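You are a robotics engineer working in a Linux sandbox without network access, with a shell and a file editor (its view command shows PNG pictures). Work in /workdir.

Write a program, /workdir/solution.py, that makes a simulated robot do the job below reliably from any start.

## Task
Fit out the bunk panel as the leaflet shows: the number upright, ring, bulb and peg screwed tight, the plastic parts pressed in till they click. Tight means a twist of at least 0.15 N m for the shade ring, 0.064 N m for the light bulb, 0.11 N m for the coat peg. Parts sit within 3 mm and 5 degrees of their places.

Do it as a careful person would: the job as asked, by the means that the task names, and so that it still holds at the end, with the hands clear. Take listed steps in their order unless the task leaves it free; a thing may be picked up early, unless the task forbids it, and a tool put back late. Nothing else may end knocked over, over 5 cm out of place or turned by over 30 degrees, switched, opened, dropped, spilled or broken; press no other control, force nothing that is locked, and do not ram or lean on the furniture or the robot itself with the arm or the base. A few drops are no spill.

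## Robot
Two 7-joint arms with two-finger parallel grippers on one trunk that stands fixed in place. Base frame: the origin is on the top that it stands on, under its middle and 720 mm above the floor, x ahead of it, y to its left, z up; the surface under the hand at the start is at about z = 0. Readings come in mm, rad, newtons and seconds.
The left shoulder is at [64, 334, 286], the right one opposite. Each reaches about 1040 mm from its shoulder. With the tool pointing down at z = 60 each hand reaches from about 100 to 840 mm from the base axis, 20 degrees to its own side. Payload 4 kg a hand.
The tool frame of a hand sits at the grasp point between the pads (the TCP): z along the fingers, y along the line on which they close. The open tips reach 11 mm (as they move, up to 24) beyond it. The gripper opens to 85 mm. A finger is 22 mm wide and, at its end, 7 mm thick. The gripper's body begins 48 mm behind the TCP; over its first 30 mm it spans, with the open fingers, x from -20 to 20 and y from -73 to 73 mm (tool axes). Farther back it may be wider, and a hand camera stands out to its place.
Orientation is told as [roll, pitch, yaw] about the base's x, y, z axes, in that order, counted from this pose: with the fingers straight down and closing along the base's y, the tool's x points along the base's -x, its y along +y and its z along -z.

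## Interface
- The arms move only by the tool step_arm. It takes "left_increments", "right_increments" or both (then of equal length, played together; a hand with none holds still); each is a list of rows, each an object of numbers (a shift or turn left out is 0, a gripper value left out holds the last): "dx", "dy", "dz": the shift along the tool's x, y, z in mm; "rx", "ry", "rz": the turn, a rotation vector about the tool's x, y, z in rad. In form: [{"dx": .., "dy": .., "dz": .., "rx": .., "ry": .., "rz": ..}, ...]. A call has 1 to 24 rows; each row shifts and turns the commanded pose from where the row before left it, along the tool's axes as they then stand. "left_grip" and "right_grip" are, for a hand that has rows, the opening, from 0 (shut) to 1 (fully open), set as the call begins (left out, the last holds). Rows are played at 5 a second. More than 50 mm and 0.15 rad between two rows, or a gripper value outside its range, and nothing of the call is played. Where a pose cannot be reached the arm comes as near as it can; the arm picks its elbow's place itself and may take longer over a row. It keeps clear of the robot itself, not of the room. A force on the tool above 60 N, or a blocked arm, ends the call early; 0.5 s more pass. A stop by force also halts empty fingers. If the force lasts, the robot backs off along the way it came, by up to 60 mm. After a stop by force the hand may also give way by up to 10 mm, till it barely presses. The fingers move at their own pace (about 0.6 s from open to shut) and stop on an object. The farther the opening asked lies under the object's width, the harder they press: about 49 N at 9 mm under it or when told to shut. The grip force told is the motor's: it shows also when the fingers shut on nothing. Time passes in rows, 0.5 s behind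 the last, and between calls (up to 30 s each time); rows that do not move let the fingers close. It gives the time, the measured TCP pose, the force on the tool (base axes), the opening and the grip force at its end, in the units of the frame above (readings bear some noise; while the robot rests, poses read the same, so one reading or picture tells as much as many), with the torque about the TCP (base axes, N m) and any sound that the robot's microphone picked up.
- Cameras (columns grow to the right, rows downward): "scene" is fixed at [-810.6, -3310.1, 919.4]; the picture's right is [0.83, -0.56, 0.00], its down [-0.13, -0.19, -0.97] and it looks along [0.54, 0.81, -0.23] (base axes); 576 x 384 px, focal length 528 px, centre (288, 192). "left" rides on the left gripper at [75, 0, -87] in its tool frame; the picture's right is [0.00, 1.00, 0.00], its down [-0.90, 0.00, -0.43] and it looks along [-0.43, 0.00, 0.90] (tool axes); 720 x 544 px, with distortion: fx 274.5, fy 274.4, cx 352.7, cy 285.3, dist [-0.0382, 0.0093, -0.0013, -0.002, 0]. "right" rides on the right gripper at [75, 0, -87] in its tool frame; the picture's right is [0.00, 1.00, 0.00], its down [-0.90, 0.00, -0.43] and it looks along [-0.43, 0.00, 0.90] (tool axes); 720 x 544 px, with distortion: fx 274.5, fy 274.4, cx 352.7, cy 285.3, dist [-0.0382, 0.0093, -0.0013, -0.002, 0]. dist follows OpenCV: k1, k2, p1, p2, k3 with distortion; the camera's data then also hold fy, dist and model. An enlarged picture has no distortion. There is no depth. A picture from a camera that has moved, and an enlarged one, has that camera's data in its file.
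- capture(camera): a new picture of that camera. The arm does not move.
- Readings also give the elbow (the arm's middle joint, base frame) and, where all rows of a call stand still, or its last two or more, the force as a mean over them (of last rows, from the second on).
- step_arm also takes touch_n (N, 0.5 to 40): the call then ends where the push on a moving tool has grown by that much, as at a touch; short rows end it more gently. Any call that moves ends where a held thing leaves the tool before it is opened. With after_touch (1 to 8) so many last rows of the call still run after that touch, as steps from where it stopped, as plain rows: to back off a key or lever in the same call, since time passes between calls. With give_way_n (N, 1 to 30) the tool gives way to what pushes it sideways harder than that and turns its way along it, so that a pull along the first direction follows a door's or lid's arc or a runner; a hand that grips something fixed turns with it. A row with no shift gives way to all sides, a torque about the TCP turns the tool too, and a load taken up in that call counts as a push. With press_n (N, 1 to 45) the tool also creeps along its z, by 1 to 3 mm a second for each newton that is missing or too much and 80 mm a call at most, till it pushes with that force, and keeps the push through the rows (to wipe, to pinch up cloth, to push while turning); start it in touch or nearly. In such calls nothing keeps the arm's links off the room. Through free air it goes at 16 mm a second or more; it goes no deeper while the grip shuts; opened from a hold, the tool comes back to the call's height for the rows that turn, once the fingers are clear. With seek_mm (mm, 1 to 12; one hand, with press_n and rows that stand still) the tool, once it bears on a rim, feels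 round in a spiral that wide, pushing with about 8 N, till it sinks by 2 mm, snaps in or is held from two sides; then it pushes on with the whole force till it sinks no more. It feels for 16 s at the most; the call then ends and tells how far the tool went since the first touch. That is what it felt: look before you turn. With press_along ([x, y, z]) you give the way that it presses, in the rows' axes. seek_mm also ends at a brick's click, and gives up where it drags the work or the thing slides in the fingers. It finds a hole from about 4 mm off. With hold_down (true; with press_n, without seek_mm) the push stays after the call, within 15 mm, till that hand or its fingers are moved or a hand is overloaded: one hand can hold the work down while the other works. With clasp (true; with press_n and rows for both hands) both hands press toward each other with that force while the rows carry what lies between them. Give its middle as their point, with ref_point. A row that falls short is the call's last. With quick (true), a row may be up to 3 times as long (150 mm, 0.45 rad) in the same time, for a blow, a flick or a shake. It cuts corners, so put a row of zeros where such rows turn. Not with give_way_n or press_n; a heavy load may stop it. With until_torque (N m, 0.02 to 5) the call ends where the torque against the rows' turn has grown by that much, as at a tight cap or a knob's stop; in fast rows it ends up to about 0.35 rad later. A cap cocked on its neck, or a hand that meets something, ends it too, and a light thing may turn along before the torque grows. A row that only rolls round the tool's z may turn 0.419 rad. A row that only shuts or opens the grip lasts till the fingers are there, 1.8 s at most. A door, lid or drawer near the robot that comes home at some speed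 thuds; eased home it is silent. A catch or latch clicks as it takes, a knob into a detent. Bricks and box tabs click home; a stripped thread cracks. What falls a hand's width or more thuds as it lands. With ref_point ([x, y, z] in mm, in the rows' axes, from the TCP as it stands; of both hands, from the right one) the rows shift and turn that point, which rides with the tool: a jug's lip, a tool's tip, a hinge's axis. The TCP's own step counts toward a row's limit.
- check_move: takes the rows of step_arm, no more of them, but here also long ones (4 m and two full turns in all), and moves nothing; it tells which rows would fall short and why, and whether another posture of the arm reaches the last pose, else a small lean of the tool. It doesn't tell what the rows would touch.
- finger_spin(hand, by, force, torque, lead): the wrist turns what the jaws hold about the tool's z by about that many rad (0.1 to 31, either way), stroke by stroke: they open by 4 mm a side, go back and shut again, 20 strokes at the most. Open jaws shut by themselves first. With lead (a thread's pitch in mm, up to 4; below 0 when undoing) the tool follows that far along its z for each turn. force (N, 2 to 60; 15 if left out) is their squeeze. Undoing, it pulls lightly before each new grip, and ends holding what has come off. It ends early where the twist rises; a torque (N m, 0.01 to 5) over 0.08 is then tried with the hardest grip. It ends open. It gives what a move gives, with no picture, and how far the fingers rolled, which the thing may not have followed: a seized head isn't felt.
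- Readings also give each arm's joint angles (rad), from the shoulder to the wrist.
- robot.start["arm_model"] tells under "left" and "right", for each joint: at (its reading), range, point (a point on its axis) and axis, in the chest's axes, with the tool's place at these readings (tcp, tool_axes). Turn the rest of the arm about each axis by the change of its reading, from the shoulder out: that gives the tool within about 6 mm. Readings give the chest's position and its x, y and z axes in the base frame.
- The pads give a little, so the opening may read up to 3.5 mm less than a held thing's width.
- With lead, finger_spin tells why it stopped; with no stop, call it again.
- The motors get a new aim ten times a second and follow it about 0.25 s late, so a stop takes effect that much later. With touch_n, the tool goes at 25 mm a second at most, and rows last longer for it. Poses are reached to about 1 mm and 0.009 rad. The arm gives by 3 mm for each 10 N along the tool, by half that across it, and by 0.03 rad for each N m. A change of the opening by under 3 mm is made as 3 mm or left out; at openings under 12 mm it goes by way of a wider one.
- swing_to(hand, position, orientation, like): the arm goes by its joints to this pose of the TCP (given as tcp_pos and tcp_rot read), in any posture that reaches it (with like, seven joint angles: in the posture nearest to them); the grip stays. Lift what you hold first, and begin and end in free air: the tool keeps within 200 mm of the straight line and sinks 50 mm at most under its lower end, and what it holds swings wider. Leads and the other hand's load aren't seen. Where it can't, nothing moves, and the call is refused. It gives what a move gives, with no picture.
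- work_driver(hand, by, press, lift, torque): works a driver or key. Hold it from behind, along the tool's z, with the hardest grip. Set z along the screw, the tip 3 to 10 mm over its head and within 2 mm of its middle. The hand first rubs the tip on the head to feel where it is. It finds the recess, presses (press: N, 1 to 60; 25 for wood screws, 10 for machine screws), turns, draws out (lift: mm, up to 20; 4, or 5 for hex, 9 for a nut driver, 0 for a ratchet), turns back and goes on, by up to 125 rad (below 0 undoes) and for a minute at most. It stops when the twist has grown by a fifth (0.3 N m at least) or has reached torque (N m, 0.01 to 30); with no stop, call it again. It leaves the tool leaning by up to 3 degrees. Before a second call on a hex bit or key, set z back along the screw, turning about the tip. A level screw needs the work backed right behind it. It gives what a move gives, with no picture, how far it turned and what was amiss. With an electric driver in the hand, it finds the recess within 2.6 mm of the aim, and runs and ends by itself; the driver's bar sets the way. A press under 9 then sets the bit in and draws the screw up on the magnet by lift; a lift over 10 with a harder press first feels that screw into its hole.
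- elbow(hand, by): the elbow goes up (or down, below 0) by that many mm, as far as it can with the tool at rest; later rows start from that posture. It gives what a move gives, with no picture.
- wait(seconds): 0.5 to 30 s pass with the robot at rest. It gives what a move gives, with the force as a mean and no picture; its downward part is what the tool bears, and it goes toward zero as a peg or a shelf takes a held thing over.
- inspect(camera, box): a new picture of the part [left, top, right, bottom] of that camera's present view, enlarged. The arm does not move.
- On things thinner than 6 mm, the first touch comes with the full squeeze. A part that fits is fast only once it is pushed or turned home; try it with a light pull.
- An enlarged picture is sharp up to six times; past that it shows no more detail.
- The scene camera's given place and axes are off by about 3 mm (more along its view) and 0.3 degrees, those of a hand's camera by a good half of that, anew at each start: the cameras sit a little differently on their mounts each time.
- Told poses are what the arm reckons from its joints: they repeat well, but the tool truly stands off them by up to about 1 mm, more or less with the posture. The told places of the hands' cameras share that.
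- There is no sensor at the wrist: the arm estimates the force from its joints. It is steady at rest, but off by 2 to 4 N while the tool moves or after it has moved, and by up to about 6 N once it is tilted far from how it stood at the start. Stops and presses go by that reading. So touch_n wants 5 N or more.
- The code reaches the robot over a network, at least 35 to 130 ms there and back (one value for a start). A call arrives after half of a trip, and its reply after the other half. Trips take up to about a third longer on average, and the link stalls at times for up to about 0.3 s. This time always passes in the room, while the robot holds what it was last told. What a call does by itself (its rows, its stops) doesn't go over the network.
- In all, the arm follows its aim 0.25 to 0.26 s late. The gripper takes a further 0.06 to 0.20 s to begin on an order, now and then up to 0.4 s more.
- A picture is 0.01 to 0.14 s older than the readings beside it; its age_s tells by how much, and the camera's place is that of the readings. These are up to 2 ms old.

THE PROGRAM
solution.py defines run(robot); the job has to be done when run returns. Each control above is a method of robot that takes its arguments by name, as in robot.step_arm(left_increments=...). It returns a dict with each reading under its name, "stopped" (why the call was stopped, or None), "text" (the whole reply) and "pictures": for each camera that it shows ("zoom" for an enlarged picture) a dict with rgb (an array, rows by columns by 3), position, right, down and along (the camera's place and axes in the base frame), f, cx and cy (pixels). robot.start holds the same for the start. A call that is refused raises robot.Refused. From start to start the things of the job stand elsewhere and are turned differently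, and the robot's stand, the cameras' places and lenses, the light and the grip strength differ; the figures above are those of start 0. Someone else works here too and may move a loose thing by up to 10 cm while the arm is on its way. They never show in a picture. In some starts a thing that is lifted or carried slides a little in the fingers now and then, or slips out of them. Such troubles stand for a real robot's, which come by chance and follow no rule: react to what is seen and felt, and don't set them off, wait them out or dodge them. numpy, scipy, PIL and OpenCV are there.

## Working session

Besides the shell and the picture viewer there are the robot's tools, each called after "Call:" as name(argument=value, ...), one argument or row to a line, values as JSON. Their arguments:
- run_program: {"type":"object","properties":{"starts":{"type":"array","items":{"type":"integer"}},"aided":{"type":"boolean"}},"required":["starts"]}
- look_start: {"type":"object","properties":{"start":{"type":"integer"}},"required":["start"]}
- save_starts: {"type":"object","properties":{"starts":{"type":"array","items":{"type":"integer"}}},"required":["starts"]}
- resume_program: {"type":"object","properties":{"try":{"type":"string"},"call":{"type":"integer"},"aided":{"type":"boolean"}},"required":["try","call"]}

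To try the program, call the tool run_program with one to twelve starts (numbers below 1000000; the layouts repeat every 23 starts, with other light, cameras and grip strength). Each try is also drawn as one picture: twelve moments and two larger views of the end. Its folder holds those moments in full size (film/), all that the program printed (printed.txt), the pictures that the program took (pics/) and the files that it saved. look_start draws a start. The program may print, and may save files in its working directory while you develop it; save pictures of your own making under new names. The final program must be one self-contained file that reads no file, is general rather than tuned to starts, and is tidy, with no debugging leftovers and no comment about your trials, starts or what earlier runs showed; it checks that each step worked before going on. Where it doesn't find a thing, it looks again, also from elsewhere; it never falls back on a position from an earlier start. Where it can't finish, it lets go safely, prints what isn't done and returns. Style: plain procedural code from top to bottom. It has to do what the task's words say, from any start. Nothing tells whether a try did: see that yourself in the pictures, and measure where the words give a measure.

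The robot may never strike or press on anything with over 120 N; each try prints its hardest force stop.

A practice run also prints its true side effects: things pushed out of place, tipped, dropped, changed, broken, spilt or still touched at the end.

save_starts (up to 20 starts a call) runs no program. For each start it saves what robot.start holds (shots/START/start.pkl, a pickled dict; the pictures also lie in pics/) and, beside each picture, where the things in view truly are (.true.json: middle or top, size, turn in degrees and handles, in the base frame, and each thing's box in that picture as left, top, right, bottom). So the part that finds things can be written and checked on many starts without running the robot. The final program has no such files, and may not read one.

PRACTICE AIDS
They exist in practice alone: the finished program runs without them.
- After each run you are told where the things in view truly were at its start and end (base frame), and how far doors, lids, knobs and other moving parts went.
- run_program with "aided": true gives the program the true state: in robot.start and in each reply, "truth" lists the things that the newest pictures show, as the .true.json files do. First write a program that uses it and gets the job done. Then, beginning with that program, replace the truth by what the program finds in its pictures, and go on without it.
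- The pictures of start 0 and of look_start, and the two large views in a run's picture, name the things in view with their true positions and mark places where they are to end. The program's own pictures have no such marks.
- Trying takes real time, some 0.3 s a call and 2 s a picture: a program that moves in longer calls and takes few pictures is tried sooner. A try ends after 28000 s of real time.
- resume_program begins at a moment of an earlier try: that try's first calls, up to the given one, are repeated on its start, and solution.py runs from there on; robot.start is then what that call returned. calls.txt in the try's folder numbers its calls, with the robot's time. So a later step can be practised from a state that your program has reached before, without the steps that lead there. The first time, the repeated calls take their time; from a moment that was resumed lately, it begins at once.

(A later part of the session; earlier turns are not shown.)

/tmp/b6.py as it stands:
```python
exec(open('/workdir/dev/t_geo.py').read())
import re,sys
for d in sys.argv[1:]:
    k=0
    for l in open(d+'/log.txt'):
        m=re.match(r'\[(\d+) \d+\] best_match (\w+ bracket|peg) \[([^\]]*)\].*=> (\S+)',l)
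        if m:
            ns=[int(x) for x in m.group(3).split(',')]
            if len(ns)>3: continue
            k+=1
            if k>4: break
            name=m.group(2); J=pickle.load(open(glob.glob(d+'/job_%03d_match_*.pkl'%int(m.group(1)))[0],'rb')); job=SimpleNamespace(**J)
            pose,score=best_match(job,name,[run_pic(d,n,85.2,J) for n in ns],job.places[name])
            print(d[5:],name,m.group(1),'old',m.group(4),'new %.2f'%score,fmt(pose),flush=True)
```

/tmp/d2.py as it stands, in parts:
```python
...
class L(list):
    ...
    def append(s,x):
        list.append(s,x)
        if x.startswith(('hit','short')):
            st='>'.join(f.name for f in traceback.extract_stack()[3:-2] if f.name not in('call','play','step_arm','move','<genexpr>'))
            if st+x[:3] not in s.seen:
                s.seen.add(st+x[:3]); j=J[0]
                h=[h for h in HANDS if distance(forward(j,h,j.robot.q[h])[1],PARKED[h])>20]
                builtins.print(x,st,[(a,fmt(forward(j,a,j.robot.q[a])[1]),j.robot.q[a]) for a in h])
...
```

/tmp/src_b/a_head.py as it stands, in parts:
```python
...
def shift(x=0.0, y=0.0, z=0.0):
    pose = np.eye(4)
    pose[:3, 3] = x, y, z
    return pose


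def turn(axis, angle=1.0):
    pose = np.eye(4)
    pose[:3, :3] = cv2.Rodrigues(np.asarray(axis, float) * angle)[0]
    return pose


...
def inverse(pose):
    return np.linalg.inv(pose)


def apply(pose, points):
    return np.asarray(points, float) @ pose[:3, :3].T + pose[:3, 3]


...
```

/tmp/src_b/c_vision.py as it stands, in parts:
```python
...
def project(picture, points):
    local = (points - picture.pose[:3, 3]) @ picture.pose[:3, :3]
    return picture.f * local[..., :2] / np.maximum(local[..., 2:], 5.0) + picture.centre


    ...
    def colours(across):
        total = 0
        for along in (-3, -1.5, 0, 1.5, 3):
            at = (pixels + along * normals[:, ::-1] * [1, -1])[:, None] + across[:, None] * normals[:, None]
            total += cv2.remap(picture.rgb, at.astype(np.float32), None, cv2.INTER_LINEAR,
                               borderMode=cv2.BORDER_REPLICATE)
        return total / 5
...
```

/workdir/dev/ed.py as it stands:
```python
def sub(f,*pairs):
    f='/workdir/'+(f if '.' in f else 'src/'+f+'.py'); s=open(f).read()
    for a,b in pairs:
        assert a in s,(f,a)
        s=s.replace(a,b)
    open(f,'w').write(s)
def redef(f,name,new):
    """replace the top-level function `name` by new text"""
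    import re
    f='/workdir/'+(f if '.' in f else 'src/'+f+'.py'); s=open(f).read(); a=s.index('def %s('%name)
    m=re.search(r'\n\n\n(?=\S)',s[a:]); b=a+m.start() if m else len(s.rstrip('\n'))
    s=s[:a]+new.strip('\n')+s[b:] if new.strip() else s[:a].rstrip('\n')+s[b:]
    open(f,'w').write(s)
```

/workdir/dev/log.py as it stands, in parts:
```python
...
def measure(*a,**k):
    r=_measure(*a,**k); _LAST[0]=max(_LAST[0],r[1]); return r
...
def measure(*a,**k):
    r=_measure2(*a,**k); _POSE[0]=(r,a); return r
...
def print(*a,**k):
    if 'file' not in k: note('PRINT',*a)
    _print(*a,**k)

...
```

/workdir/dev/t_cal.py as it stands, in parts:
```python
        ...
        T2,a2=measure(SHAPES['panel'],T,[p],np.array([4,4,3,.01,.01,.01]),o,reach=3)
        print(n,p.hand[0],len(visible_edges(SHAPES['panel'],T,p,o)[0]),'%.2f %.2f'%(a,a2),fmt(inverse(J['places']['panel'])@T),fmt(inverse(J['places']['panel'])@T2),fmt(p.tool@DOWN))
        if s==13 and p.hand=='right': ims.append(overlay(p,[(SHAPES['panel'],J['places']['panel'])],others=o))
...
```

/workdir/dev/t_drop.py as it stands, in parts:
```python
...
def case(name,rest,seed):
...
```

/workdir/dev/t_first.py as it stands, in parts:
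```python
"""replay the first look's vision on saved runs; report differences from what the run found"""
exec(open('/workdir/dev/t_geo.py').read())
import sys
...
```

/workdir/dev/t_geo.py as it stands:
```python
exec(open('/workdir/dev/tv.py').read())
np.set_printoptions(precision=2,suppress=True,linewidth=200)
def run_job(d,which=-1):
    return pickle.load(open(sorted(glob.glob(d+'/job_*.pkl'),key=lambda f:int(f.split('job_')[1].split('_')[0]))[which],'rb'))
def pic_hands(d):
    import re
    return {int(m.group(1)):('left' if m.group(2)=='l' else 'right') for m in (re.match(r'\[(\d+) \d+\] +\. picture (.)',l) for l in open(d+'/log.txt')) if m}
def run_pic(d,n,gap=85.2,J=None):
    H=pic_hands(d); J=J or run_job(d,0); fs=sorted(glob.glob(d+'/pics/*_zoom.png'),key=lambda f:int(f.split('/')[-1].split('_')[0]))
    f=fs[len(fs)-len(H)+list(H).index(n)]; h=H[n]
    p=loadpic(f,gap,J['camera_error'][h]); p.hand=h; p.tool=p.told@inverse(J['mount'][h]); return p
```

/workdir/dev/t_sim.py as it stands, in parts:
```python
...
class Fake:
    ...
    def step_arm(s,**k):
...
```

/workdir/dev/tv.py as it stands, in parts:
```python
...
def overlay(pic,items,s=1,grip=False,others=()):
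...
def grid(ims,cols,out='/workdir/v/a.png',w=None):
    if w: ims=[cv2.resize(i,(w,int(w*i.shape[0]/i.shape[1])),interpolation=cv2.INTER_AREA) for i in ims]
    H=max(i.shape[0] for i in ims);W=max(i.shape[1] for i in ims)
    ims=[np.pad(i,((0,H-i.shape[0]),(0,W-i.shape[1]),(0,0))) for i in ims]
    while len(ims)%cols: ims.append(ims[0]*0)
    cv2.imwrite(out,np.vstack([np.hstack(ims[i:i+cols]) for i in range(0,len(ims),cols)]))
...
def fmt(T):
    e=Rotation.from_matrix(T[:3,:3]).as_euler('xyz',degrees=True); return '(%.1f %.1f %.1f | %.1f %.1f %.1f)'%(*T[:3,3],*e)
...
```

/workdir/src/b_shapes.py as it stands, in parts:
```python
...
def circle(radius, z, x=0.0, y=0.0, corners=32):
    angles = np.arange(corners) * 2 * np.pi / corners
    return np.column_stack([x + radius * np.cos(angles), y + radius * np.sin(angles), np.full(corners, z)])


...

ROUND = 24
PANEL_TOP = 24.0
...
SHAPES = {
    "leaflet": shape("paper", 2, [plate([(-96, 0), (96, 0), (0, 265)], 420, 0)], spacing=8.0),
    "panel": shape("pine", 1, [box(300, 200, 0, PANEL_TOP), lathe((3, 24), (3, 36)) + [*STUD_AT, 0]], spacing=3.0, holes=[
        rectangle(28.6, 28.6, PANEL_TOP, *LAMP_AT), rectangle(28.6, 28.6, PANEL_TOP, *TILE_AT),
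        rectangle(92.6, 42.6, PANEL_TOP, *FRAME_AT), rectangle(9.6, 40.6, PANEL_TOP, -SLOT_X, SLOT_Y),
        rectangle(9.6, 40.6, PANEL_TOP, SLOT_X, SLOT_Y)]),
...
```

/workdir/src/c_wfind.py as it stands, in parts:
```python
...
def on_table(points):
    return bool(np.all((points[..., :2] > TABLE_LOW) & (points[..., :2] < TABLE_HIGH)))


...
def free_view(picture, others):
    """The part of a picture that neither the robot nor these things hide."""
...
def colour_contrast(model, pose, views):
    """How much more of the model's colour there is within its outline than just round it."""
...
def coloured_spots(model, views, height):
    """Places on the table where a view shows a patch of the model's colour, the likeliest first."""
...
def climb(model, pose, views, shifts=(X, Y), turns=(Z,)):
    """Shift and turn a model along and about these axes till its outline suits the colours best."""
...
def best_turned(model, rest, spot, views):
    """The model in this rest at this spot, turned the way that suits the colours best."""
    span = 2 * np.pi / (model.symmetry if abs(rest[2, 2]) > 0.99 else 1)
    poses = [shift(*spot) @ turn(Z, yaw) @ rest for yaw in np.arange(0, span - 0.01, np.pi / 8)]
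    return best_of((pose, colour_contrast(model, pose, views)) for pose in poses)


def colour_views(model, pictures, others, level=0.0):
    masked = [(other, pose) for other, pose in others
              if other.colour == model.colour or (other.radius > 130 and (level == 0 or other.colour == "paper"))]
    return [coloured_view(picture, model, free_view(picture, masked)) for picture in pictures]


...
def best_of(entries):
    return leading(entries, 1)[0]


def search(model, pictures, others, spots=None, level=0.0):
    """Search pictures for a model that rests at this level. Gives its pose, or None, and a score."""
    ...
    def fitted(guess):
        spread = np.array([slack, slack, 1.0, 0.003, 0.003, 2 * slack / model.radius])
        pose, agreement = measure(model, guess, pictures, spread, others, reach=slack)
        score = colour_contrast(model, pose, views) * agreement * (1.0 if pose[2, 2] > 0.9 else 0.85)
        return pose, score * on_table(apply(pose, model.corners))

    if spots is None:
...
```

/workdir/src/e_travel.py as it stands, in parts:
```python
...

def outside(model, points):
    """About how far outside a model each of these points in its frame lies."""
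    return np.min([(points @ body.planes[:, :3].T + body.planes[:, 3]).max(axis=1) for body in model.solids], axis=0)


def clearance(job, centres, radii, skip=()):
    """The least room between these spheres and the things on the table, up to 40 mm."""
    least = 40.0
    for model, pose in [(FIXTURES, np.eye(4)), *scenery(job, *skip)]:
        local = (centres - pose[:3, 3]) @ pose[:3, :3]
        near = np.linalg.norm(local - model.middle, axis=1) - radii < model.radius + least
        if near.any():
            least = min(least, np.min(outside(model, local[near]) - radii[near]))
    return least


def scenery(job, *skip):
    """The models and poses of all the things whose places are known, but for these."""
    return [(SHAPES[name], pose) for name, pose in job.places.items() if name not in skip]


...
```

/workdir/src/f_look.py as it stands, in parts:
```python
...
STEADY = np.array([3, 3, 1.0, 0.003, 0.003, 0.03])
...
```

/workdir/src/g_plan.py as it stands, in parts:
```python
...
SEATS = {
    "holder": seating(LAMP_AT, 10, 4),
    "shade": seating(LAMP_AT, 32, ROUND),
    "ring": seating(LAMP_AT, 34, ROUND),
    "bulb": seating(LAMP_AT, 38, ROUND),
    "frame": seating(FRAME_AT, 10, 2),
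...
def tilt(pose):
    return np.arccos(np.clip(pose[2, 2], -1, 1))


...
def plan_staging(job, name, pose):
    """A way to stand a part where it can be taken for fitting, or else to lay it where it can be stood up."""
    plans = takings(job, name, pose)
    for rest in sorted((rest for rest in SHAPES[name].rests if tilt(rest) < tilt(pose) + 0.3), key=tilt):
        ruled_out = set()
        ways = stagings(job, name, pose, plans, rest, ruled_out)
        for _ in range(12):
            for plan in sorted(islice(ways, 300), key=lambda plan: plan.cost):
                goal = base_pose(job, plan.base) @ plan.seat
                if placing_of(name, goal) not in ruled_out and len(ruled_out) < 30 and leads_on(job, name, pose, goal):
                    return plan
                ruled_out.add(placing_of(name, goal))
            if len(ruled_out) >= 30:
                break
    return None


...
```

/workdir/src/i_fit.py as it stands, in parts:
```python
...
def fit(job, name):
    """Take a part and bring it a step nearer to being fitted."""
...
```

```bash
cd /workdir; grep -m1 "^   ring" runs/028_start75/log.txt; python3 dev/lg.py 028_start75 | grep -m4 "ring" | cut -c1-170; grep -m1 "^   peg" runs/028_start76/log.txt;  python3 dev/lg.py 029_start76 | grep -m2 "seen_again peg" | cut -c1-170; cat > /tmp/b10.py <<'E'
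exec(open('/workdir/dev/t_geo.py').read())
ims=[]
for d,name in (('runs/028_start75','ring'),('runs/028_start76','peg')):
    J=run_job(d,0); job=SimpleNamespace(**J); old=job.places[name]
    pics=[run_pic(d,n,85.2,J) for n in list(pic_hands(d))[:10]]
    names=list(SHAPES); job.places={k:v for k,v in job.places.items() if names.index(k)<names.index(name)}
    m=SHAPES[name]; others=scenery(job); pose,score=search(m,pics,others); views=colour_views(m,pics,others)
    for T in (old,pose):
        p,a=measure(m,T,pics,STEADY,others); print(name,fmt(T),'%.2f %.2f'%(a,colour_contrast(m,p,views)))
        c=apply(T,m.middle); k=0
        for pic in sorted(pics,key=lambda p:np.linalg.norm(project(p,c)-p.centre)):
            x,y=project(pic,c).astype(int)
            if k<3 and 40<x<680 and 40<y<500:
                im=overlay(pic,[(m,T)],3); ims.append(im[3*y-120:3*y+120,3*x-120:3*x+120]); k+=1
        ims+=[ims[0]*0]*(3-k)
grid(ims,6)
E
OMP_NUM_THREADS=1 python3 /tmp/b10.py
```

```text
   ring (373.7 -305.9 19.3 | 2.4 90.0 3.8)
85 209s ===== ring
85  plan_staging ring None
85  approach TROUBLE no way to take the ring
85  PRINT Trying again: no way to take the ring.
   peg (422.1 525.5 10.3 | 0.0 82.0 -146.5)
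615  seen_again peg True a0.77 (386.5 508.8 11.6 | 0 81.9 24.4)
637  seen_again peg True a0.84 (460.3 59.2 0.1 | -0.1 0 56.5)
ring (373.7 -305.9 19.3 | 2.4 90.0 3.8) 0.59 0.37
ring (373.7 -305.9 19.3 | 2.4 90.0 3.8) 0.59 0.37
peg (422.1 525.5 10.3 | 0.0 82.0 -146.5) 0.51 0.55
peg (386.6 508.6 11.2 | -0.0 81.9 25.3) 0.87 0.73
```

View /workdir/v/a.png

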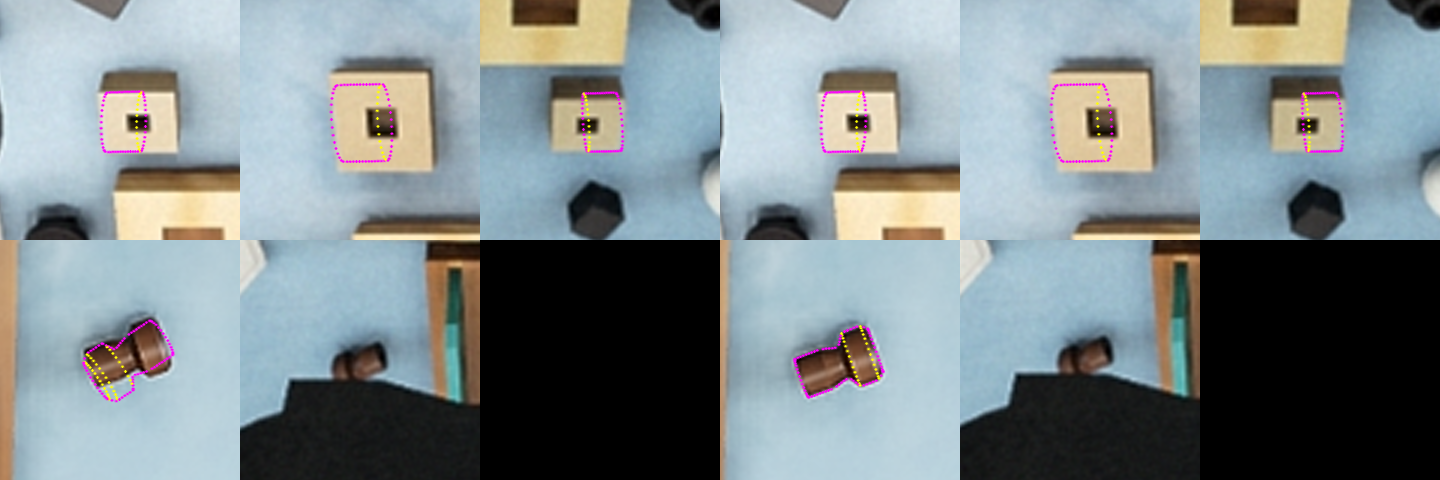

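```bash
cd /workdir; python3 - <<'E'
exec(open('/workdir/dev/ed.py').read())
sub('c_wfind',('''        return pose, score * on_table(apply(pose, model.corners))
''','''        within = any(outside(other, apply(inverse(place) @ pose, [model.middle])) < 0 for other, place in others)
        return pose, score * on_table(apply(pose, model.corners)) * (0.5 if within else 1.0)
'''))
s=open('src/e_travel.py').read()
i=s.index('def outside('); j=s.index('def clearance(')
f=s[i:j]; open('src/e_travel.py','w').write(s[:i]+s[j:])
s=open('src/b_shapes.py').read(); i=s.index('ROUND = 24')
open('src/b_shapes.py','w').write(s[:i]+f+s[i:])
E
export OMP_NUM_THREADS=1; python3 /tmp/b10.py | head -2; (python3 dev/t_drop.py 12 left right > /tmp/o1 2>&1 &  python3 /tmp/b6.py runs/029_start76 > /tmp/o2 2>&1; python3 dev/t_first.py runs/021_start4[6-9] runs/021_start5* runs/023_start5* runs/023_start6[6-9] >> /tmp/o2 2>&1; wait); cat /tmp/o1 /tmp/o2
```

```text
ring (373.7 -305.9 19.3 | 2.4 90.0 3.8) 0.59 0.37
ring (373.7 -305.9 19.3 | 2.4 90.0 3.8) 0.59 0.37
Still running in the background as job /tmp/bash_jobs.1000/a7be66f2cbe4 (pid 10025).
```

```bash
cat /tmp/o1 /tmp/o2 | cut -c1-200; cd /workdir; cat > /tmp/b11.py <<'E'
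exec(open('/workdir/dev/t_geo.py').read())
d,name='runs/028_start75','ring'
J=run_job(d,0); job=SimpleNamespace(**J); print({k:fmt(job.places[k]) for k in ('stand','bulb','cover')})
pics=[run_pic(d,n,85.2,J) for n in list(pic_hands(d))[:10]]
names=list(SHAPES); job.places={k:v for k,v in job.places.items() if names.index(k)<names.index(name)}
m=SHAPES[name]; others=scenery(job); views=colour_views(m,pics,others)
print(search(m,pics,others)[1]); spots=coloured_spots(m,views,11)
print([(s.round(),round(best_of(best_turned(m,r,(*s,0),views) for r in m.rests)[1],2)) for s in spots])
E
OMP_NUM_THREADS=1 python3 /tmp/b11.py;  python3 dev/lg.py 028_start75 | grep  "match ring" | cut -c1-170
```

```text
left bracket 0 tilt 0 1 1 1 1 1 1 1 1 2 1 1 1 12s
left bracket 1 tilt 90 3 2 3 3 7!hit-5(left bracket) 3 2 3 5 3 5 3 62s
left bracket 2 tilt 90 3 2 3 4 3 3 2 2 5 3 5 3 56s
left bracket 3 tilt 54 2 2 2 3 3 2 2 2 2 2 2 2 38s
left bracket 4 tilt 127 4 3 3 4 7 3 6 3 3 3 5 3 63s
left bracket 5 tilt 90 3 3 2 3 2 3 3 2 3 2 3 2 55s
left bracket 6 tilt 44 2 2 2 2 2 2 2 2 3 2 2 2 33s
right bracket 0 tilt 0 1 2 1 1 1 1 1 1 1 2 1 1 14s
right bracket 1 tilt 90 2 2 3 5 2 2 2 2 4 [9:no way to@9] 3 2 52s
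right bracket 2 tilt 90 3 2 3 3 5 2 2 2 2 2 3 3 52s
right bracket 3 tilt 54 2 2 2 2 2 2 3 2 2 2 2 2 33s
right bracket 4 tilt 127 4 3 4 4 4 3 4 3 5 3 4 3 70s
right bracket 5 tilt 90 2 3 2 2 2 3 2 2 3 2 2 2 50s
right bracket 6 tilt 44 2 2 2 2 2 2 2 2 2 2 2 2 34s
029_start76 left bracket 731 old 0.05 new 0.10 (303.5 534.7 80.0 | -112.5 -16.1 89.2)
029_start76 left bracket 755 old 0.09 new 0.17 (298.0 540.5 15.5 | -20.4 -2.6 88.2)
029_start76 left bracket 775 old 0.06 new 0.31 (246.1 539.5 52.5 | -89.8 -0.1 -91.1)
029_start76 left bracket 800 old 0.10 new 0.16 (290.5 538.4 16.8 | 40.9 0.2 -91.5)
021_start46 23s peg 0.36 block 0.54 ring 0.23 peg 0.36 | 
021_start47 29s peg 0.46 block 0.58 stand 0.37 orange module 0.41 | 
021_start48 27s peg 0.48 block 0.61 orange module 0.42 shade 0.44 | leaflet 5mm 0deg
021_start49 23s peg 0.44 block 0.58 black module 0.36 ring 0.37 | leaflet 5mm 1deg, holder 0mm 36deg
021_start50 34s peg 0.36 block 0.51 ring 0.32 peg 0.36 | leaflet 5mm 0deg
021_start51 25s peg 0.32 block 0.48 peg 0.32 orange module 0.35 | leaflet 4mm 0deg, peg 4mm 98deg
021_start52 30s peg 0.43 block 0.56 orange module 0.35 ring 0.42 | 
021_start53 29s peg 0.42 block 0.50 ring 0.36 orange module 0.40 | 
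021_start54 28s peg 0.43 block 0.54 ring 0.39 peg 0.43 | 
021_start55 30s peg 0.53 block 0.58 leaflet 0.43 stand 0.43 | leaflet 4mm 0deg
021_start56 28s peg 0.37 block 0.49 orange module 0.32 ring 0.34 | leaflet 4mm 0deg
021_start57 33s peg 0.36 block 0.52 peg 0.36 shade 0.42 | 
023_start58 36s peg 0.36 block 0.48 orange module 0.33 peg 0.36 | leaflet 4mm 0deg
023_start59 25s peg 0.37 block 0.44 ring 0.26 peg 0.37 | leaflet 4mm 0deg
023_start66 25s peg 0.45 block 0.59 ring 0.42 black module 0.43 | 
023_start67 23s peg 0.50 block 0.50 bulb 0.42 holder 0.49 | leaflet 5mm 0deg
023_start68 30s peg 0.35 block 0.50 ring 0.31 orange module 0.32 | leaflet 4mm 0deg
023_start69 23s peg 0.40 block 0.57 ring 0.35 peg 0.40 | 
{'stand': '(374.4 -306.4 1.3 | 0.1 0.1 0.5)', 'bulb': '(534.1 -371.6 6.2 | 0.0 71.0 174.0)', 'cover': '(210.9 -503.4 -0.6 | -0.0 0.1 -125.8)'}
0.09284607931953102
[(array([ 376., -298.]), np.float64(0.12)), (array([ 385., -331.]), np.float64(0.09)), (array([141., 385.]), np.float64(0.18)), (array([ 113., -472.]), np.float64(0.05)), (array([ 389., -512.]), np.float64(0.14)), (array([149., 369.]), np.float64(0.25)), (array([  53., -170.]), np.float64(0.15)), (array([ -26., -320.]), np.float64(0.15)), (array([  60., -193.]), np.float64(-0.01)), (array([ 497., -234.]), np.float64(0.11)), (array([ 378., -321.]), np.float64(0.12)), (array([ 700., -797.]), np.float64(0.11)), (array([ 184., -334.]), np.float64(0.02)), (array([ 565., -794.]), np.float64(0.07)), (array([ 746., -560.]), np.float64(0.02)), (array([ 746., -540.]), np.float64(0.02)), (array([ 692., -786.]), np.float64(0.05)), (array([ 183., -281.]), np.float64(0.0)), (array([  65., -506.]), np.float64(0.01)), (array([ 437., -712.]), np.float64(0.02)), (array([ 553., -781.]), np.float64(0.03)), (array([ 485.,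 -230.]), np.float64(0.07))]
92  best_match ring [87,89,92] table 0.16 (509.5 -193.9 18.9 | -0.8 90 172.8) space 0.17 (326.8 -111 35.3 | -137.8 37.9 -116.3)
112  best_match ring [97,100,103,106,109,112] table 0.14 (373.7 -305.1 19.2 | -7.4 90 -6.2) space 0.21 (374.7 -305 18.5 | -12 84.9 -11.4)
119  best_match ring [115,117,119] table 0.15 (368.5 -300.3 0.7 | 0 0 -4.4) space 0.10 (374 -303.6 20.7 | 179.9 70.5 179.7)
134  best_match ring [124,127,131,134] table 0.29 (145.3 373.8 -0.8 | 0 0 -26.6) space 0.23 (144.2 366.8 1.3 | -12.7 -4.4 -23.9)
144  best_match ring [138,141,144] table 0.53 (145.9 373.4 -0.1 | 0 -0.1 -41.8) space 0.51 (145.9 373.5 -0.2 | 0 -0.4 -1)
```

```bash
cd /workdir; cat >> /tmp/b11.py <<'E'
T=shift(145.9,373.4,0); p,a=measure(m,T,pics,STEADY,others); print(fmt(p),a,colour_contrast(m,p,views))
for s in spots[2:6:3]:
    g=best_of(best_turned(m,r,(*s,0),views) for r in m.rests); c=climb(m,g[0],views); print(fmt(g[0]),g[1],fmt(c[0]),c[1])
print(len(pic_hands(d)),list(pic_hands(d))[:14])
c=apply(T,m.middle); ims=[]
for pic in pics:
    x,y=project(pic,c).astype(int)
    if 40<x<680 and 40<y<500:
        im=overlay(pic,[(m,T)],3); ims.append(im[3*y-120:3*y+120,3*x-120:3*x+120])
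        k=(pic.colours['white']*150+free_view(pic,[])*100).astype(np.uint8); ims.append(cv2.resize(np.dstack([k]*3)[y-40:y+40,x-40:x+40],(240,240)))
grid(ims,6)
E
OMP_NUM_THREADS=1 python3 /tmp/b11.py | tail -4
```

```text
(145.2 373.4 -0.5 | 0.0 -0.0 -0.5) 0.7547952790961042 0.5105697929471406
(145.4 374.9 18.6 | -112.5 90.0 0.0) 0.18481038564808636 (148.1 366.3 18.6 | -110.2 90.0 0.0) 0.2603466193369048
(152.9 358.6 18.6 | -112.5 90.0 0.0) 0.24882239090842584 (149.7 357.4 18.6 | -106.8 90.0 0.0) 0.2762497438064021
145 [7, 10, 13, 16, 19, 22, 26, 29, 34, 37, 40, 42, 49, 50]<sys>:0: UserWarning: Gimbal lock detected. Setting third angle to zero since it is not possible to uniquely determine all angles.
```

View /workdir/v/a.png

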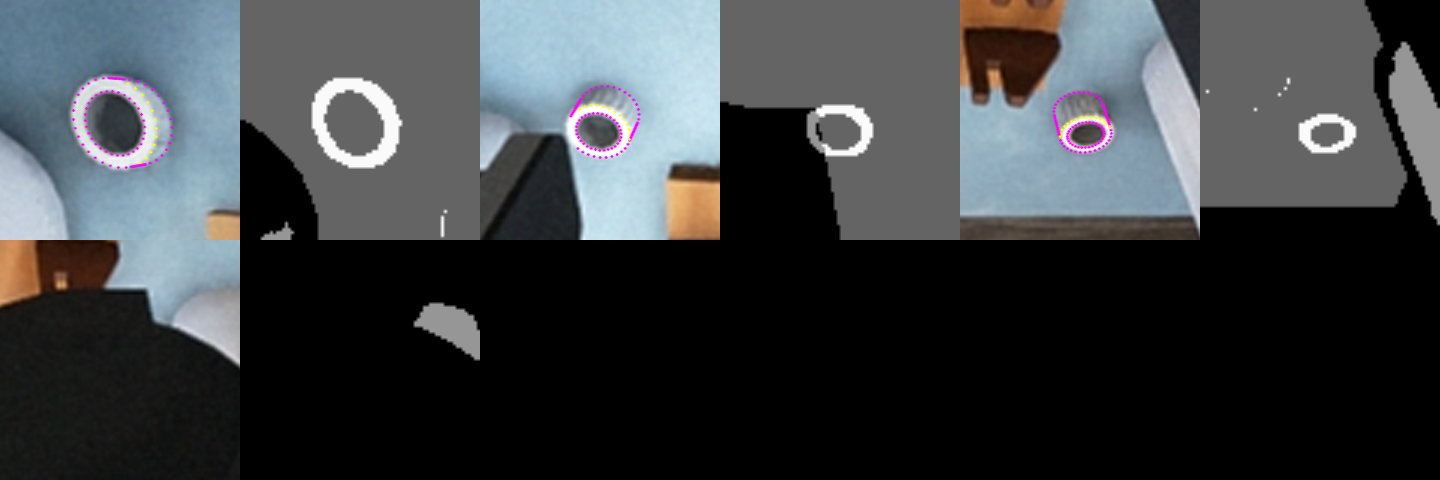

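```bash
cd /workdir; python3 - <<'E'
exec(open('/workdir/dev/ed.py').read())
redef('c_wfind','best_turned','''def best_turned(model, rest, spot, views):
    """The model in this rest at this spot, turned or, if it is round, shifted as suits the colours best."""
    span = 2 * np.pi / (model.symmetry if abs(rest[2, 2]) > 0.99 else 1)
    poses = [shift(*spot) @ turn(Z, yaw) @ rest for yaw in np.arange(0, span - 0.01, np.pi / 8)]
    if len(poses) == 1:
        poses += [shift(*step) @ poses[0] for step in circle(0.35 * model.radius, 0, corners=8)]
    return best_of((pose, colour_contrast(model, pose, views)) for pose in poses)
''')
E
OMP_NUM_THREADS=1 python3 /tmp/b11.py 2>&1 | sed -n '2p;4,6p'; sed -n 1,200p dev/t_sim.py | head -90 | cut -c1-200
```

```text
0.3836641628247494
(145.2 373.4 -0.5 | 0.0 -0.0 -0.5) 0.7547952790961042 0.5105697929471406
(141.2 377.5 0.0 | 0.0 0.0 0.0) 0.21665969129025411 (145.3 373.4 0.0 | 0.0 0.0 8.0) 0.5130373379088575
(143.4 374.1 0.0 | 0.0 0.0 0.0) 0.47874256811688287 (144.7 373.2 0.0 | 0.0 0.0 2.9) 0.5151479769270435
"""kinematic dry run of the whole program with the vision stubbed"""
exec(open('/workdir/dev/tv.py').read())
np.set_printoptions(precision=2,suppress=True,linewidth=200)
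ST=pickle.load(open('/workdir/shots/0/start.pkl','rb'))
class Refused(Exception): pass
class Fake:
    Refused=Refused
    def __init__(s,job): s.job=job; s.q={}; s.gap={h:85.0 for h in HANDS}; s.width=None; s.t=0; s.bad=[]; s.high=0; s.calls=0
    def put(s,h,T,gap=85.0): s.q[h]=posture(s.job,h,T); s.gap[h]=gap
    def reply(s,stopped=None,heard=None):
        r={'stopped':stopped,'heard':heard,'time':s.t}; s.calls+=1
        for h in HANDS:
            T=forward(s.job,h,s.q[h])[1]
            r.update({h+'_tcp_pos':T[:3,3],h+'_tcp_rot':Rotation.from_matrix((T@DOWN)[:3,:3]).as_euler('xyz'),h+'_joint angles':s.q[h],h+'_finger_gap':s.gap[h],h+'_grip_force':40})
        return r
    def check(s,h,q):
        job=s.job; T=forward(job,h,q)[1]
        r=room_at(job,h,T,hand_spheres(round(s.gap[h])),[s.name]+(['panel','frame'] if s.name in ('frame',*MODULES) else []),joints=q)
        if r<-1.5 and r!=-100: s.bad.append('hit%.0f(%s)'%(r//5*5,s.name))
        if job.held is not None and job.held.hand==h:
            s.high=max(s.high,apply(T@inverse(job.held.grip),SHAPES[job.held.name].corners)[:,2].min())
    def step_arm(s,**k):
        h='left' if 'left_increments' in k else 'right'; rows=k[h+'_increments']; s.t+=0.7+0.2*len(rows)
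        if h+'_grip' in k: s.gap[h]=max(k[h+'_grip']*85,s.width or 0)
        T=forward(s.job,h,s.q[h])[1]
        for row in rows:
            v=np.array([row.get(a,0.0) for a in ('dx','dy','dz','rx','ry','rz')])
            assert np.linalg.norm(v[:3])<=50 and np.linalg.norm(v[3:])<=0.15
            if not v.any(): continue
            T=T@nudge(v); q=follow(s.job,h,s.q[h],T)
            if q is None: s.bad.append('short(%s)'%s.name); break
            s.q[h]=q; s.check(h,q)
        return s.reply(heard='snap' if k.get('press_n',0)>=30 and (s.job.held is None or s.rng.random()<.5) else None)
    def swing_to(s,hand,position,orientation,like):
        s.t+=1+np.abs(np.array(like)-s.q[hand]).max()
        for q in np.linspace(s.q[hand],like,30): s.check(hand,q)
        s.q[hand]=np.array(like); return s.reply()
    def finger_spin(s,**k): s.t+=100; return {**s.reply('twist'),'fingers rolled':18}
    def elbow(s,hand,by):
        s.t+=2; q=follow(s.job,hand,s.q[hand],forward(s.job,hand,s.q[hand])[1],elbow_up=True)
        if q is not None: s.q[hand]=q
        return s.reply()
def mkjob(places,spots,seed=0):
    job=SimpleNamespace(readings={},arms=ST['arm_model'],chest=np.array(ST['chest position']),mount={h:MOUNT for h in HANDS},held=None,camera_error={h:np.eye(4) for h in HANDS},places=dict(places),spo
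    job.robot=Fake(job); job.robot.rng=np.random.default_rng(seed); job.robot.name=None
    for h in HANDS: job.robot.put(h,PARKED[h])
    job.readings=job.robot.reply(); return job
def from_pickle(f):
    J=pickle.load(open(f,'rb')); job=mkjob(J['places'],J['spots']); job.fitted=J['fitted']; job.read=J['read']; return job
_mk=mkjob
def mkjob(places,spots,seed=0):
    job=_mk(places,spots,seed); job.random=np.random.default_rng(seed); job.setbacks=0
    job.parked={hand:arm_spheres(job,hand,pose,hand_spheres(85)[-7:],posture(job,hand,pose)) for hand,pose in PARKED.items()}
    return job
# ---- stubs
def take_picture(job,hand,*a,**k): job.robot.t+=0.5; job.eyes.append((tool_pose(job,hand)@MOUNT)[:3,3]); return SimpleNamespace(pose=tool_pose(job,hand)@MOUNT)
def seen_again(job,name,pic): return True
def measure_held(job,pic): pass
def measure_base(job,*a): pass
def turned_by_number(p,pic): return p
def turned_by_plug(p,pic): return p
def leaning_in_stand(job,p,pic): return p
def turned_by_face(p,pic): return p
def find_again(job,name):
    for _ in range(3): look_at(job,name,job.places[name][:3,3]*[1,1,0]+30*Z,[Z]+[sight_line(h,1.05) for h in np.arange(8)*np.pi/4],270,170)
def check_seated(job,name,hand):
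    job.places[name]=job.places['panel']@SEATS[name][0]; job.fitted.append(name)
_lower=lower
def lower(job,length):
    n=job.held.name; z=held_pose(job)[2,3]-length
    if job.going is not None:
        floor=job.going[2,3]+(9.5 if n==MODULES[0] and job.going[2,3]>10 and job.going[2,2]>.9 and ('frame' in job.read or job.robot.rng.random()<.5) else 0)
        if n in THREADS and job.going[2,3]>20 and job.going[2,2]>.9: floor+=THREADS[n].start
        length-=max(0,floor-z)
    _lower(job,length)
_line_up=line_up
def line_up(job,*a):
    job.going=_line_up(job,*a); return job.going
_take=take
def take(job,name,plan):
    job.robot.width=plan.width; job.robot.name=name; _take(job,name,plan); job.robot.width=None
    job.trace.append('%s%s%.0f/%.0f'%(name[:3],plan.hand[0].upper(),np.degrees(lean_of(job.held.origin@plan.grip)),np.degrees(lean_of(base_pose(job,plan.base)@plan.seat@plan.grip))))
_fly=fly
def fly(job,hand,goal,height,margin=18,detours=0):
    r=_fly(job,hand,goal,height,margin,detours)
    if r and (job.held is not None or detours): job.robot.bad.append(('LADEN%s'%job.held.name[:3] if job.held else '')+('rrt%d'%margin if detours else 'fly%d'%height))
    return r
_creep=creep
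def creep(job,hand,goal,margin=14):
    q=joints_now(job,hand); r=_creep(job,hand,goal,margin)
```

```bash
cd /workdir; python3 - <<'E'
exec(open('/workdir/dev/ed.py').read())
sub('g_plan',('''    for rest in sorted((rest for rest in SHAPES[name].rests if tilt(rest) < tilt(pose) + 0.3), key=tilt):
''','''    rests = [rest for rest in SHAPES[name].rests if tilt(rest) < tilt(pose) + 0.3]
    for rest in sorted(rests, key=lambda rest: tilt(rest) + apply(rest, SHAPES[name].middle)[2] / 1000):
'''))
E
cat /tmp/k5.py
```

```text
import sys; A=sys.argv[1:]; sys.argv=['x']
exec(open('/workdir/dev/t_sim.py').read())
import traceback
_c=Fake.check
def check(s,h,q):
    n=len(s.bad); _c(s,h,q)
    if len(s.bad)>n:
        job=s.job; T=forward(job,h,q)[1]; c,r=arm_spheres(job,h,T,hand_spheres(round(s.gap[h])),q)
        w={k:round(clearance(SimpleNamespace(places={k:v}),c,r)) for k,v in job.places.items()}
        f=round(clearance(SimpleNamespace(places={}),c,r))
        i=np.argmin([clearance(job,c[i:i+1],r[i:i+1],[s.name]) for i in range(len(c))])
        sys.stdout.write('%s %s %s fixt %d %s sphere %s r%d\n'%(s.bad[-1],[f.name for f in traceback.extract_stack()[-11:-4]],fmt(T),f,{k:v for k,v in w.items() if v<min(0,f)},apply(inverse(T),c[i]).round(),r[i]))
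Fake.check=check
for a in A:
    s,_,seed=a.partition(':'); dry(*layout(int(s),int(seed or 0)),seed=int(seed or 0)+int(s),tag=a)
```

```bash
cd /workdir; cat > /tmp/k6.py <<'E'
import sys; A0=sys.argv[1:]; sys.argv=['x','0']
exec(open('/workdir/dev/t_drop.py').read())
s=open('/tmp/k5.py').read(); exec(s[s.index('import traceback'):s.index('for a in A')])
for a in A0:
    name,k,seed=a.split(':'); name=[n for n in SEATS if n.startswith(name)][0]
    job=case(name,SHAPES[name].rests[int(k)],int(seed)); job.robot.name=name
    for go_ in range(10):
        sys.stdout.write('go %d %s\n'%(go_,fmt(job.places[name])))
        try: fit(job,name)
        except Trouble as e:
            sys.stdout.write(str(e)+'\n'); job.setbacks=min(max(0,go_-2),4)
        if name in job.fitted: break
E
OMP_NUM_THREADS=1 python3 /tmp/k6.py left:1:4 bulb:1:3 right:1:9 2>&1 | cut -c1-250 | uniq -w 60 | head -60
```

```text
<sys>:0: UserWarning: Gimbal lock detected. Setting third angle to zero since it is not possible to uniquely determine all angles.
go 0 (130.7 293.6 22.5 | 11.4 90.0 0.0)
no way to take the left bracket
go 1 (130.7 293.6 22.5 | 11.4 90.0 0.0)
no way to take the left bracket
go 2 (173.1 336.0 22.5 | 11.4 90.0 0.0)
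hit-5(left bracket) ['<module>', 'fit', 'approach', 'drag', 'move'] (213.4 329.1 40.8 | 180.0 20.1 -30.0) fixt 40 {'block': -4, 'left bracket': -8} sphere [10. -6. 24.] r1
no way to take the left bracket
go 3 (113.1 336.0 22.5 | 11.4 90.0 0.0)
hit-5(left bracket) ['<module>', 'fit', 'approach', 'drag', 'move'] (153.4 329.1 40.8 | 180.0 20.1 -30.0) fixt 17 {'block': -4, 'left bracket': -8} sphere [10. -6. 24.] r1
no way to take the left bracket
go 4 (113.1 276.0 22.5 | 11.4 90.0 0.0)
go 5 (340.0 -267.1 34.0 | -90.0 0.0 180.0)
go 6 (520.0 -300.0 0.0 | 0.0 0.0 30.0)
go 0 (297.8 9.8 5.3 | 0.0 71.0 33.9)
hit-5(bulb) ['<module>', 'fit', 'set_down', 'let_go', 'back_off', 'go', 'move'] (229.5 -0.7 80.1 | 142.2 -38.3 20.6) fixt -2 {} sphere [  81.  206. -428.] r60
hit-10(bulb) ['<module>', 'fit', 'set_down', 'let_go', 'back_off', 'go', 'move'] (220.7 4.5 88.2 | 142.2 -38.3 20.6) fixt -5 {} sphere [  81.  211. -420.] r60
hit-15(bulb) ['<module>', 'fit', 'set_down', 'let_go', 'back_off', 'go', 'move'] (203.2 14.9 104.4 | 142.2 -38.3 20.6) fixt -11 {} sphere [  79.  220. -403.] r60
go 1 (252.6 -14.2 5.4 | -0.1 0.0 -20.1)
hit-10(bulb) ['travel', 'travel', '<genexpr>', 'fly', 'fly', 'go', 'move'] (203.2 13.8 133.4 | 142.3 -38.2 20.5) fixt -5 {} sphere [  55.  170. -370.] r60
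go 0 (123.0 465.4 22.5 | 102.3 90.0 0.0)
no way to take the right bracket
go 1 (123.0 465.4 22.5 | 102.3 90.0 0.0)
no way to take the right bracket
go 2 (123.0 465.4 22.5 | 102.3 90.0 0.0)
no way to take the right bracket
go 3 (123.0 465.4 22.5 | 102.3 90.0 0.0)
no way to take the right bracket
go 4 (123.0 465.4 22.5 | 102.3 90.0 0.0)
no way to take the right bracket
go 5 (123.0 465.4 22.5 | 102.3 90.0 0.0)
no way to take the right bracket
go 6 (123.0 465.4 22.5 | 102.3 90.0 0.0)
no way to take the right bracket
go 7 (123.0 465.4 22.5 | 102.3 90.0 0.0)
no way to take the right bracket
go 8 (123.0 465.4 22.5 | 102.3 90.0 0.0)
no way to take the right bracket
go 9 (123.0 465.4 22.5 | 102.3 90.0 0.0)
no way to take the right bracket
```

```bash
cd /workdir; grep -h "finger_spin" runs/028_start7[0-3]/log.txt | cut -c1-330 | sed 's/{.*lead/{lead/' | head -14; grep -h -A1 -m2 "finger_spin" runs/028_start70/log.txt | grep TEXT | cut -c1-700
```

```text
[119 310]     finger_spin l 0 {lead': 2.0} -> [264.0, 99.9, 71.6] F [-0.4, 0.7, -0.4] M [-0.25, -0.11, -0.03] gap 53.2 0.0   {'fingers rolled': 16.406, 'strokes': 6}
[120 336]     finger_spin l 0 {lead': 2.0} -> [264.1, 100.2, 71.3] F [-0.3, 0.3, -1.2] M [-0.12, -0.1, 0.11] gap 52.4 0.0  the twist at the wrist rose to the torque asked for {'fingers rolled': 2.496, 'strokes': 3}
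[161 472]     finger_spin r 0 {lead': 2.8} -> [263.5, 99.4, 95.9] F [0.5, 1.1, 3.0] M [-0.2, 0.13, -0.07] gap 63.6 0.1   {'fingers rolled': 16.057, 'strokes': 6}
[162 498]     finger_spin r 0 {lead': 2.8} -> [264.1, 98.5, 96.0] F [2.4, -1.2, 1.6] M [0.1, 0.22, -0.11] gap 63.6 0.0  the twist at the wrist rose to the torque asked for {'fingers rolled': 2.513, 'strokes': 3}
[550 1247]     finger_spin l 0 {lead': 1.0} -> [376.8, 208.4, 71.1] F [0.2, -0.5, 0.0] M [0.14, -0.13, 0.04] gap 44.0 0.1   {'fingers rolled': 16.755, 'strokes': 6}
[551 1299]     finger_spin l 0 {lead': 1.0} -> [377.2, 208.5, 70.6] F [-0.2, 0.8, -0.8] M [-0.2, 0.04, 0.18] gap 43.2 0.1  the twist at the wrist rose to the torque asked for {'fingers rolled': 7.854, 'strokes': 5}
[165 407]     finger_spin r 0 {lead': 2.0} -> [164.8, 184.3, 72.8] F [1.2, 0.9, 0.3] M [-0.13, 0.18, -0.06] gap 53.2 0.0   {'fingers rolled': 15.533, 'strokes': 6}
[166 443]     finger_spin r 0 {lead': 2.0} -> [164.8, 184.3, 71.8] F [-1.2, 0.1, 0.5] M [-0.05, -0.07, -0.12] gap 52.0 0.1  the twist at the wrist rose to the torque asked for {'fingers rolled': 3.316, 'strokes': 4}
[213 590]     finger_spin r 0 {lead': 2.8} -> [164.2, 184.8, 95.8] F [0.0, -0.8, -1.0] M [-0.03, 0.07, -0.18] gap 64.3 0.0   {'fingers rolled': 15.533, 'strokes': 6}
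[214 617]     finger_spin r 0 {lead': 2.8} -> [163.9, 184.8, 95.6] F [0.9, 0.6, -1.2] M [-0.1, 0.14, -0.03] gap 64.3 0.1  the twist at the wrist rose to the torque asked for {'fingers rolled': 2.513, 'strokes': 3}
[552 1279]     finger_spin l 0 {lead': 1.0} -> [213.0, 34.9, 71.4] F [0.4, 0.4, 0.0] M [-0.06, 0.18, -0.02] gap 43.6 0.0   {'fingers rolled': 16.406, 'strokes': 6}
[553 1331]     finger_spin l 0 {lead': 1.0} -> [212.6, 35.2, 69.4] F [1.3, 0.6, -1.6] M [-0.09, 0.15, 0.04] gap 42.8 0.0  the twist at the wrist rose to the torque asked for {'fingers rolled': 8.308, 'strokes': 5}
[109 312]     finger_spin l 0 {lead': 2.0} -> [340.0, 298.8, 73.3] F [2.7, 2.3, -1.8] M [-0.42, 0.49, -0.02] gap 52.1 0.0   {'fingers rolled': 16.755, 'strokes': 6}
[110 337]     finger_spin l 0 {lead': 2.0} -> [341.0, 297.6, 73.0] F [2.1, -0.6, -1.4] M [0.12, 0.17, -0.01] gap 52.1 0.1  the twist at the wrist rose to the torque asked for {'fingers rolled': 2.077, 'strokes': 3}
[119 310]       TEXT fingers rolled: 16.406 | strokes: 6
[120 336]       TEXT fingers rolled: 2.496 | strokes: 3 | stopped: the twist at the wrist rose to the torque asked for
```

```bash
cd /workdir; cat > solution.py <<'E'
import numpy as np
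def run(robot):
    s=robot.start
    hand=min(('left','right'),key=lambda h:s[h+'_tcp_pos'][2])
    gap=s[hand+'_finger_gap']; bulb=gap>60
    def step(rows,**k): return robot.step_arm(**{hand+'_increments':rows},**k)
    r=step([{}]*5,**{hand+'_grip':max(0,(gap-(25 if bulb else 30))/85)})
    print('gap',gap,r[hand+'_finger_gap'],r[hand+'_grip_force'])
    y0=r[hand+'_tcp_rot'][2]; m0=robot.wait(seconds=2)[hand+'_torque'][2]; out=[]
    for d in [0.01]*4+[0.04]*4+[-0.01]*6+[-0.05]*6:
        step([{'rz':d},{},{}]); r=robot.wait(seconds=2)
        out.append('%.3f:%.2f'%(-(r[hand+'_tcp_rot'][2]-y0),r[hand+'_torque'][2]-m0))
    print(m0,' '.join(out),r.get('heard'))
E
sed -n '118,122p;160,163p;549,552p' runs/028_start70/calls.txt | cut -c1-120
```

```text
118 245.9 s step_arm
119 310.4 s finger_spin
120 336.5 s finger_spin
121 337.7 s step_arm
122 339.2 s step_arm
160 406.5 s step_arm
161 471.8 s finger_spin
162 498.1 s finger_spin
163 499.4 s step_arm
549 1182.9 s step_arm
550 1247.0 s finger_spin
551 1298.8 s finger_spin
552 1300.0 s step_arm
```

Call:
resume_program(
  try="028_start70",
  call=120,
)

```text
start 70: the program ran to its end; ended at 415 s after 42 calls; force stops 0; side effects: bunk ring is still touched; picture: runs/030_start70/film.png
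truly, at the start (base frame, mm): bunk panel middle [300.0, 202.0, 18.0], turned 96.0 degrees; lamp shade middle [552.0, -42.0, 7.0], turned 161.0 degrees; shelf bracket middle [221.0, 570.0, 40.0], turned -86.0 degrees; shelf bracket middle [227.0, 490.0, 40.0], turned -86.0 degrees; phone ledge middle [316.0, 506.0, 38.0], turned -86.0 degrees; lamp holder middle [300.0, -40.0, 24.0], turned -69.0 degrees; shade ring middle [105.0, 687.0, 11.0], turned 125.0 degrees; light bulb middle [225.0, -170.0, 18.0], turned -95.0 degrees; module frame middle [123.0, -62.0, 9.0], turned -151.0 degrees; touch switch module middle [399.0, -220.0, 12.0], turned 41.0 degrees; wide port module middle [295.0, -115.0, 12.0], turned 73.0 degrees; slim port module middle [145.0, 56.0, 12.0], turned 88.0 degrees; cover plate middle [75.0, -195.0, 6.0], turned -12.0 degrees; bed number tile middle [322.0, -297.0, 12.0], turned 59.0 degrees; coat peg middle [417.0, 398.0, 14.0], turned -117.0 degrees; slotted block middle [266.0, 503.0, 9.0], turned -86.0 degrees
truly, at the end (base frame, mm): bunk panel middle [300.0, 202.0, 18.0], turned 95.0 degrees; shelf bracket middle [221.0, 570.0, 40.0], turned -86.0 degrees; shelf bracket middle [227.0, 490.0, 40.0], turned -86.0 degrees; phone ledge middle [316.0, 506.0, 38.0], turned -86.0 degrees; light bulb middle [225.0, -170.0, 18.0], turned -95.0 degrees; module frame middle [123.0, -62.0, 9.0], turned -151.0 degrees; touch switch module middle [399.0, -220.0, 12.0], turned 41.0 degrees; wide port module middle [295.0, -115.0, 12.0], turned 73.0 degrees; slim port module middle [145.0, 56.0, 12.0], turned 88.0 degrees; cover plate middle [75.0, -195.0, 6.0], turned -12.0 degrees; bed number tile middle [322.0, -297.0, 12.0], turned 59.0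 degrees; coat peg middle [417.0, 398.0, 14.0], turned -117.0 degrees; bulb stand middle [375.0, -7.0, 11.0], turned -90.0 degrees; leaflet middle [600.0, 286.0, 133.0], turned -97.0 degrees; slotted block middle [266.0, 503.0, 9.0], turned -86.0 degrees
gap 52.4 36.4 49.4
0.13 0.002:0.17 0.011:0.32 0.018:0.32 0.025:0.34 0.063:0.72 0.100:0.58 0.140:0.51 0.184:0.45 0.184:0.03 0.179:-0.16 0.175:-0.18 0.167:-0.34 0.157:-0.24 0.145:-0.12 0.096:-0.34 0.045:-0.18 -0.007:-0.07 -0.063:-0.08 -0.103:-0.27 -0.153:-0.40 None
```

```bash
cd /workdir; cat > solution.py <<'E'
import numpy as np
def run(robot):
    s=robot.start
    hand=min(('left','right'),key=lambda h:s[h+'_tcp_pos'][2])
    gap=s[hand+'_finger_gap']; bulb=gap>60
    def step(rows,**k): return robot.step_arm(**{hand+'_increments':rows},**k)
    r=step([{}]*5,**{hand+'_grip':max(0,(gap-(26 if bulb else 30))/85)})
    print('gap',gap,r[hand+'_finger_gap'],r[hand+'_grip_force'])
    y0=r[hand+'_tcp_rot'][2]
    def go(ds):
        out=[]
        for d in ds:
            step([{'rz':d},{},{}]); r=robot.wait(seconds=1)
            out.append('%.2f:%.2f'%(-(r[hand+'_tcp_rot'][2]-y0),r[hand+'_torque'][2]))
        print(' '.join(out),r.get('heard'))
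    go([0.015]*8); go([-0.1]*9); go([0.05]*3+[0.015]*8); go([0.05]*14)
E
```

```text
(no output)
```

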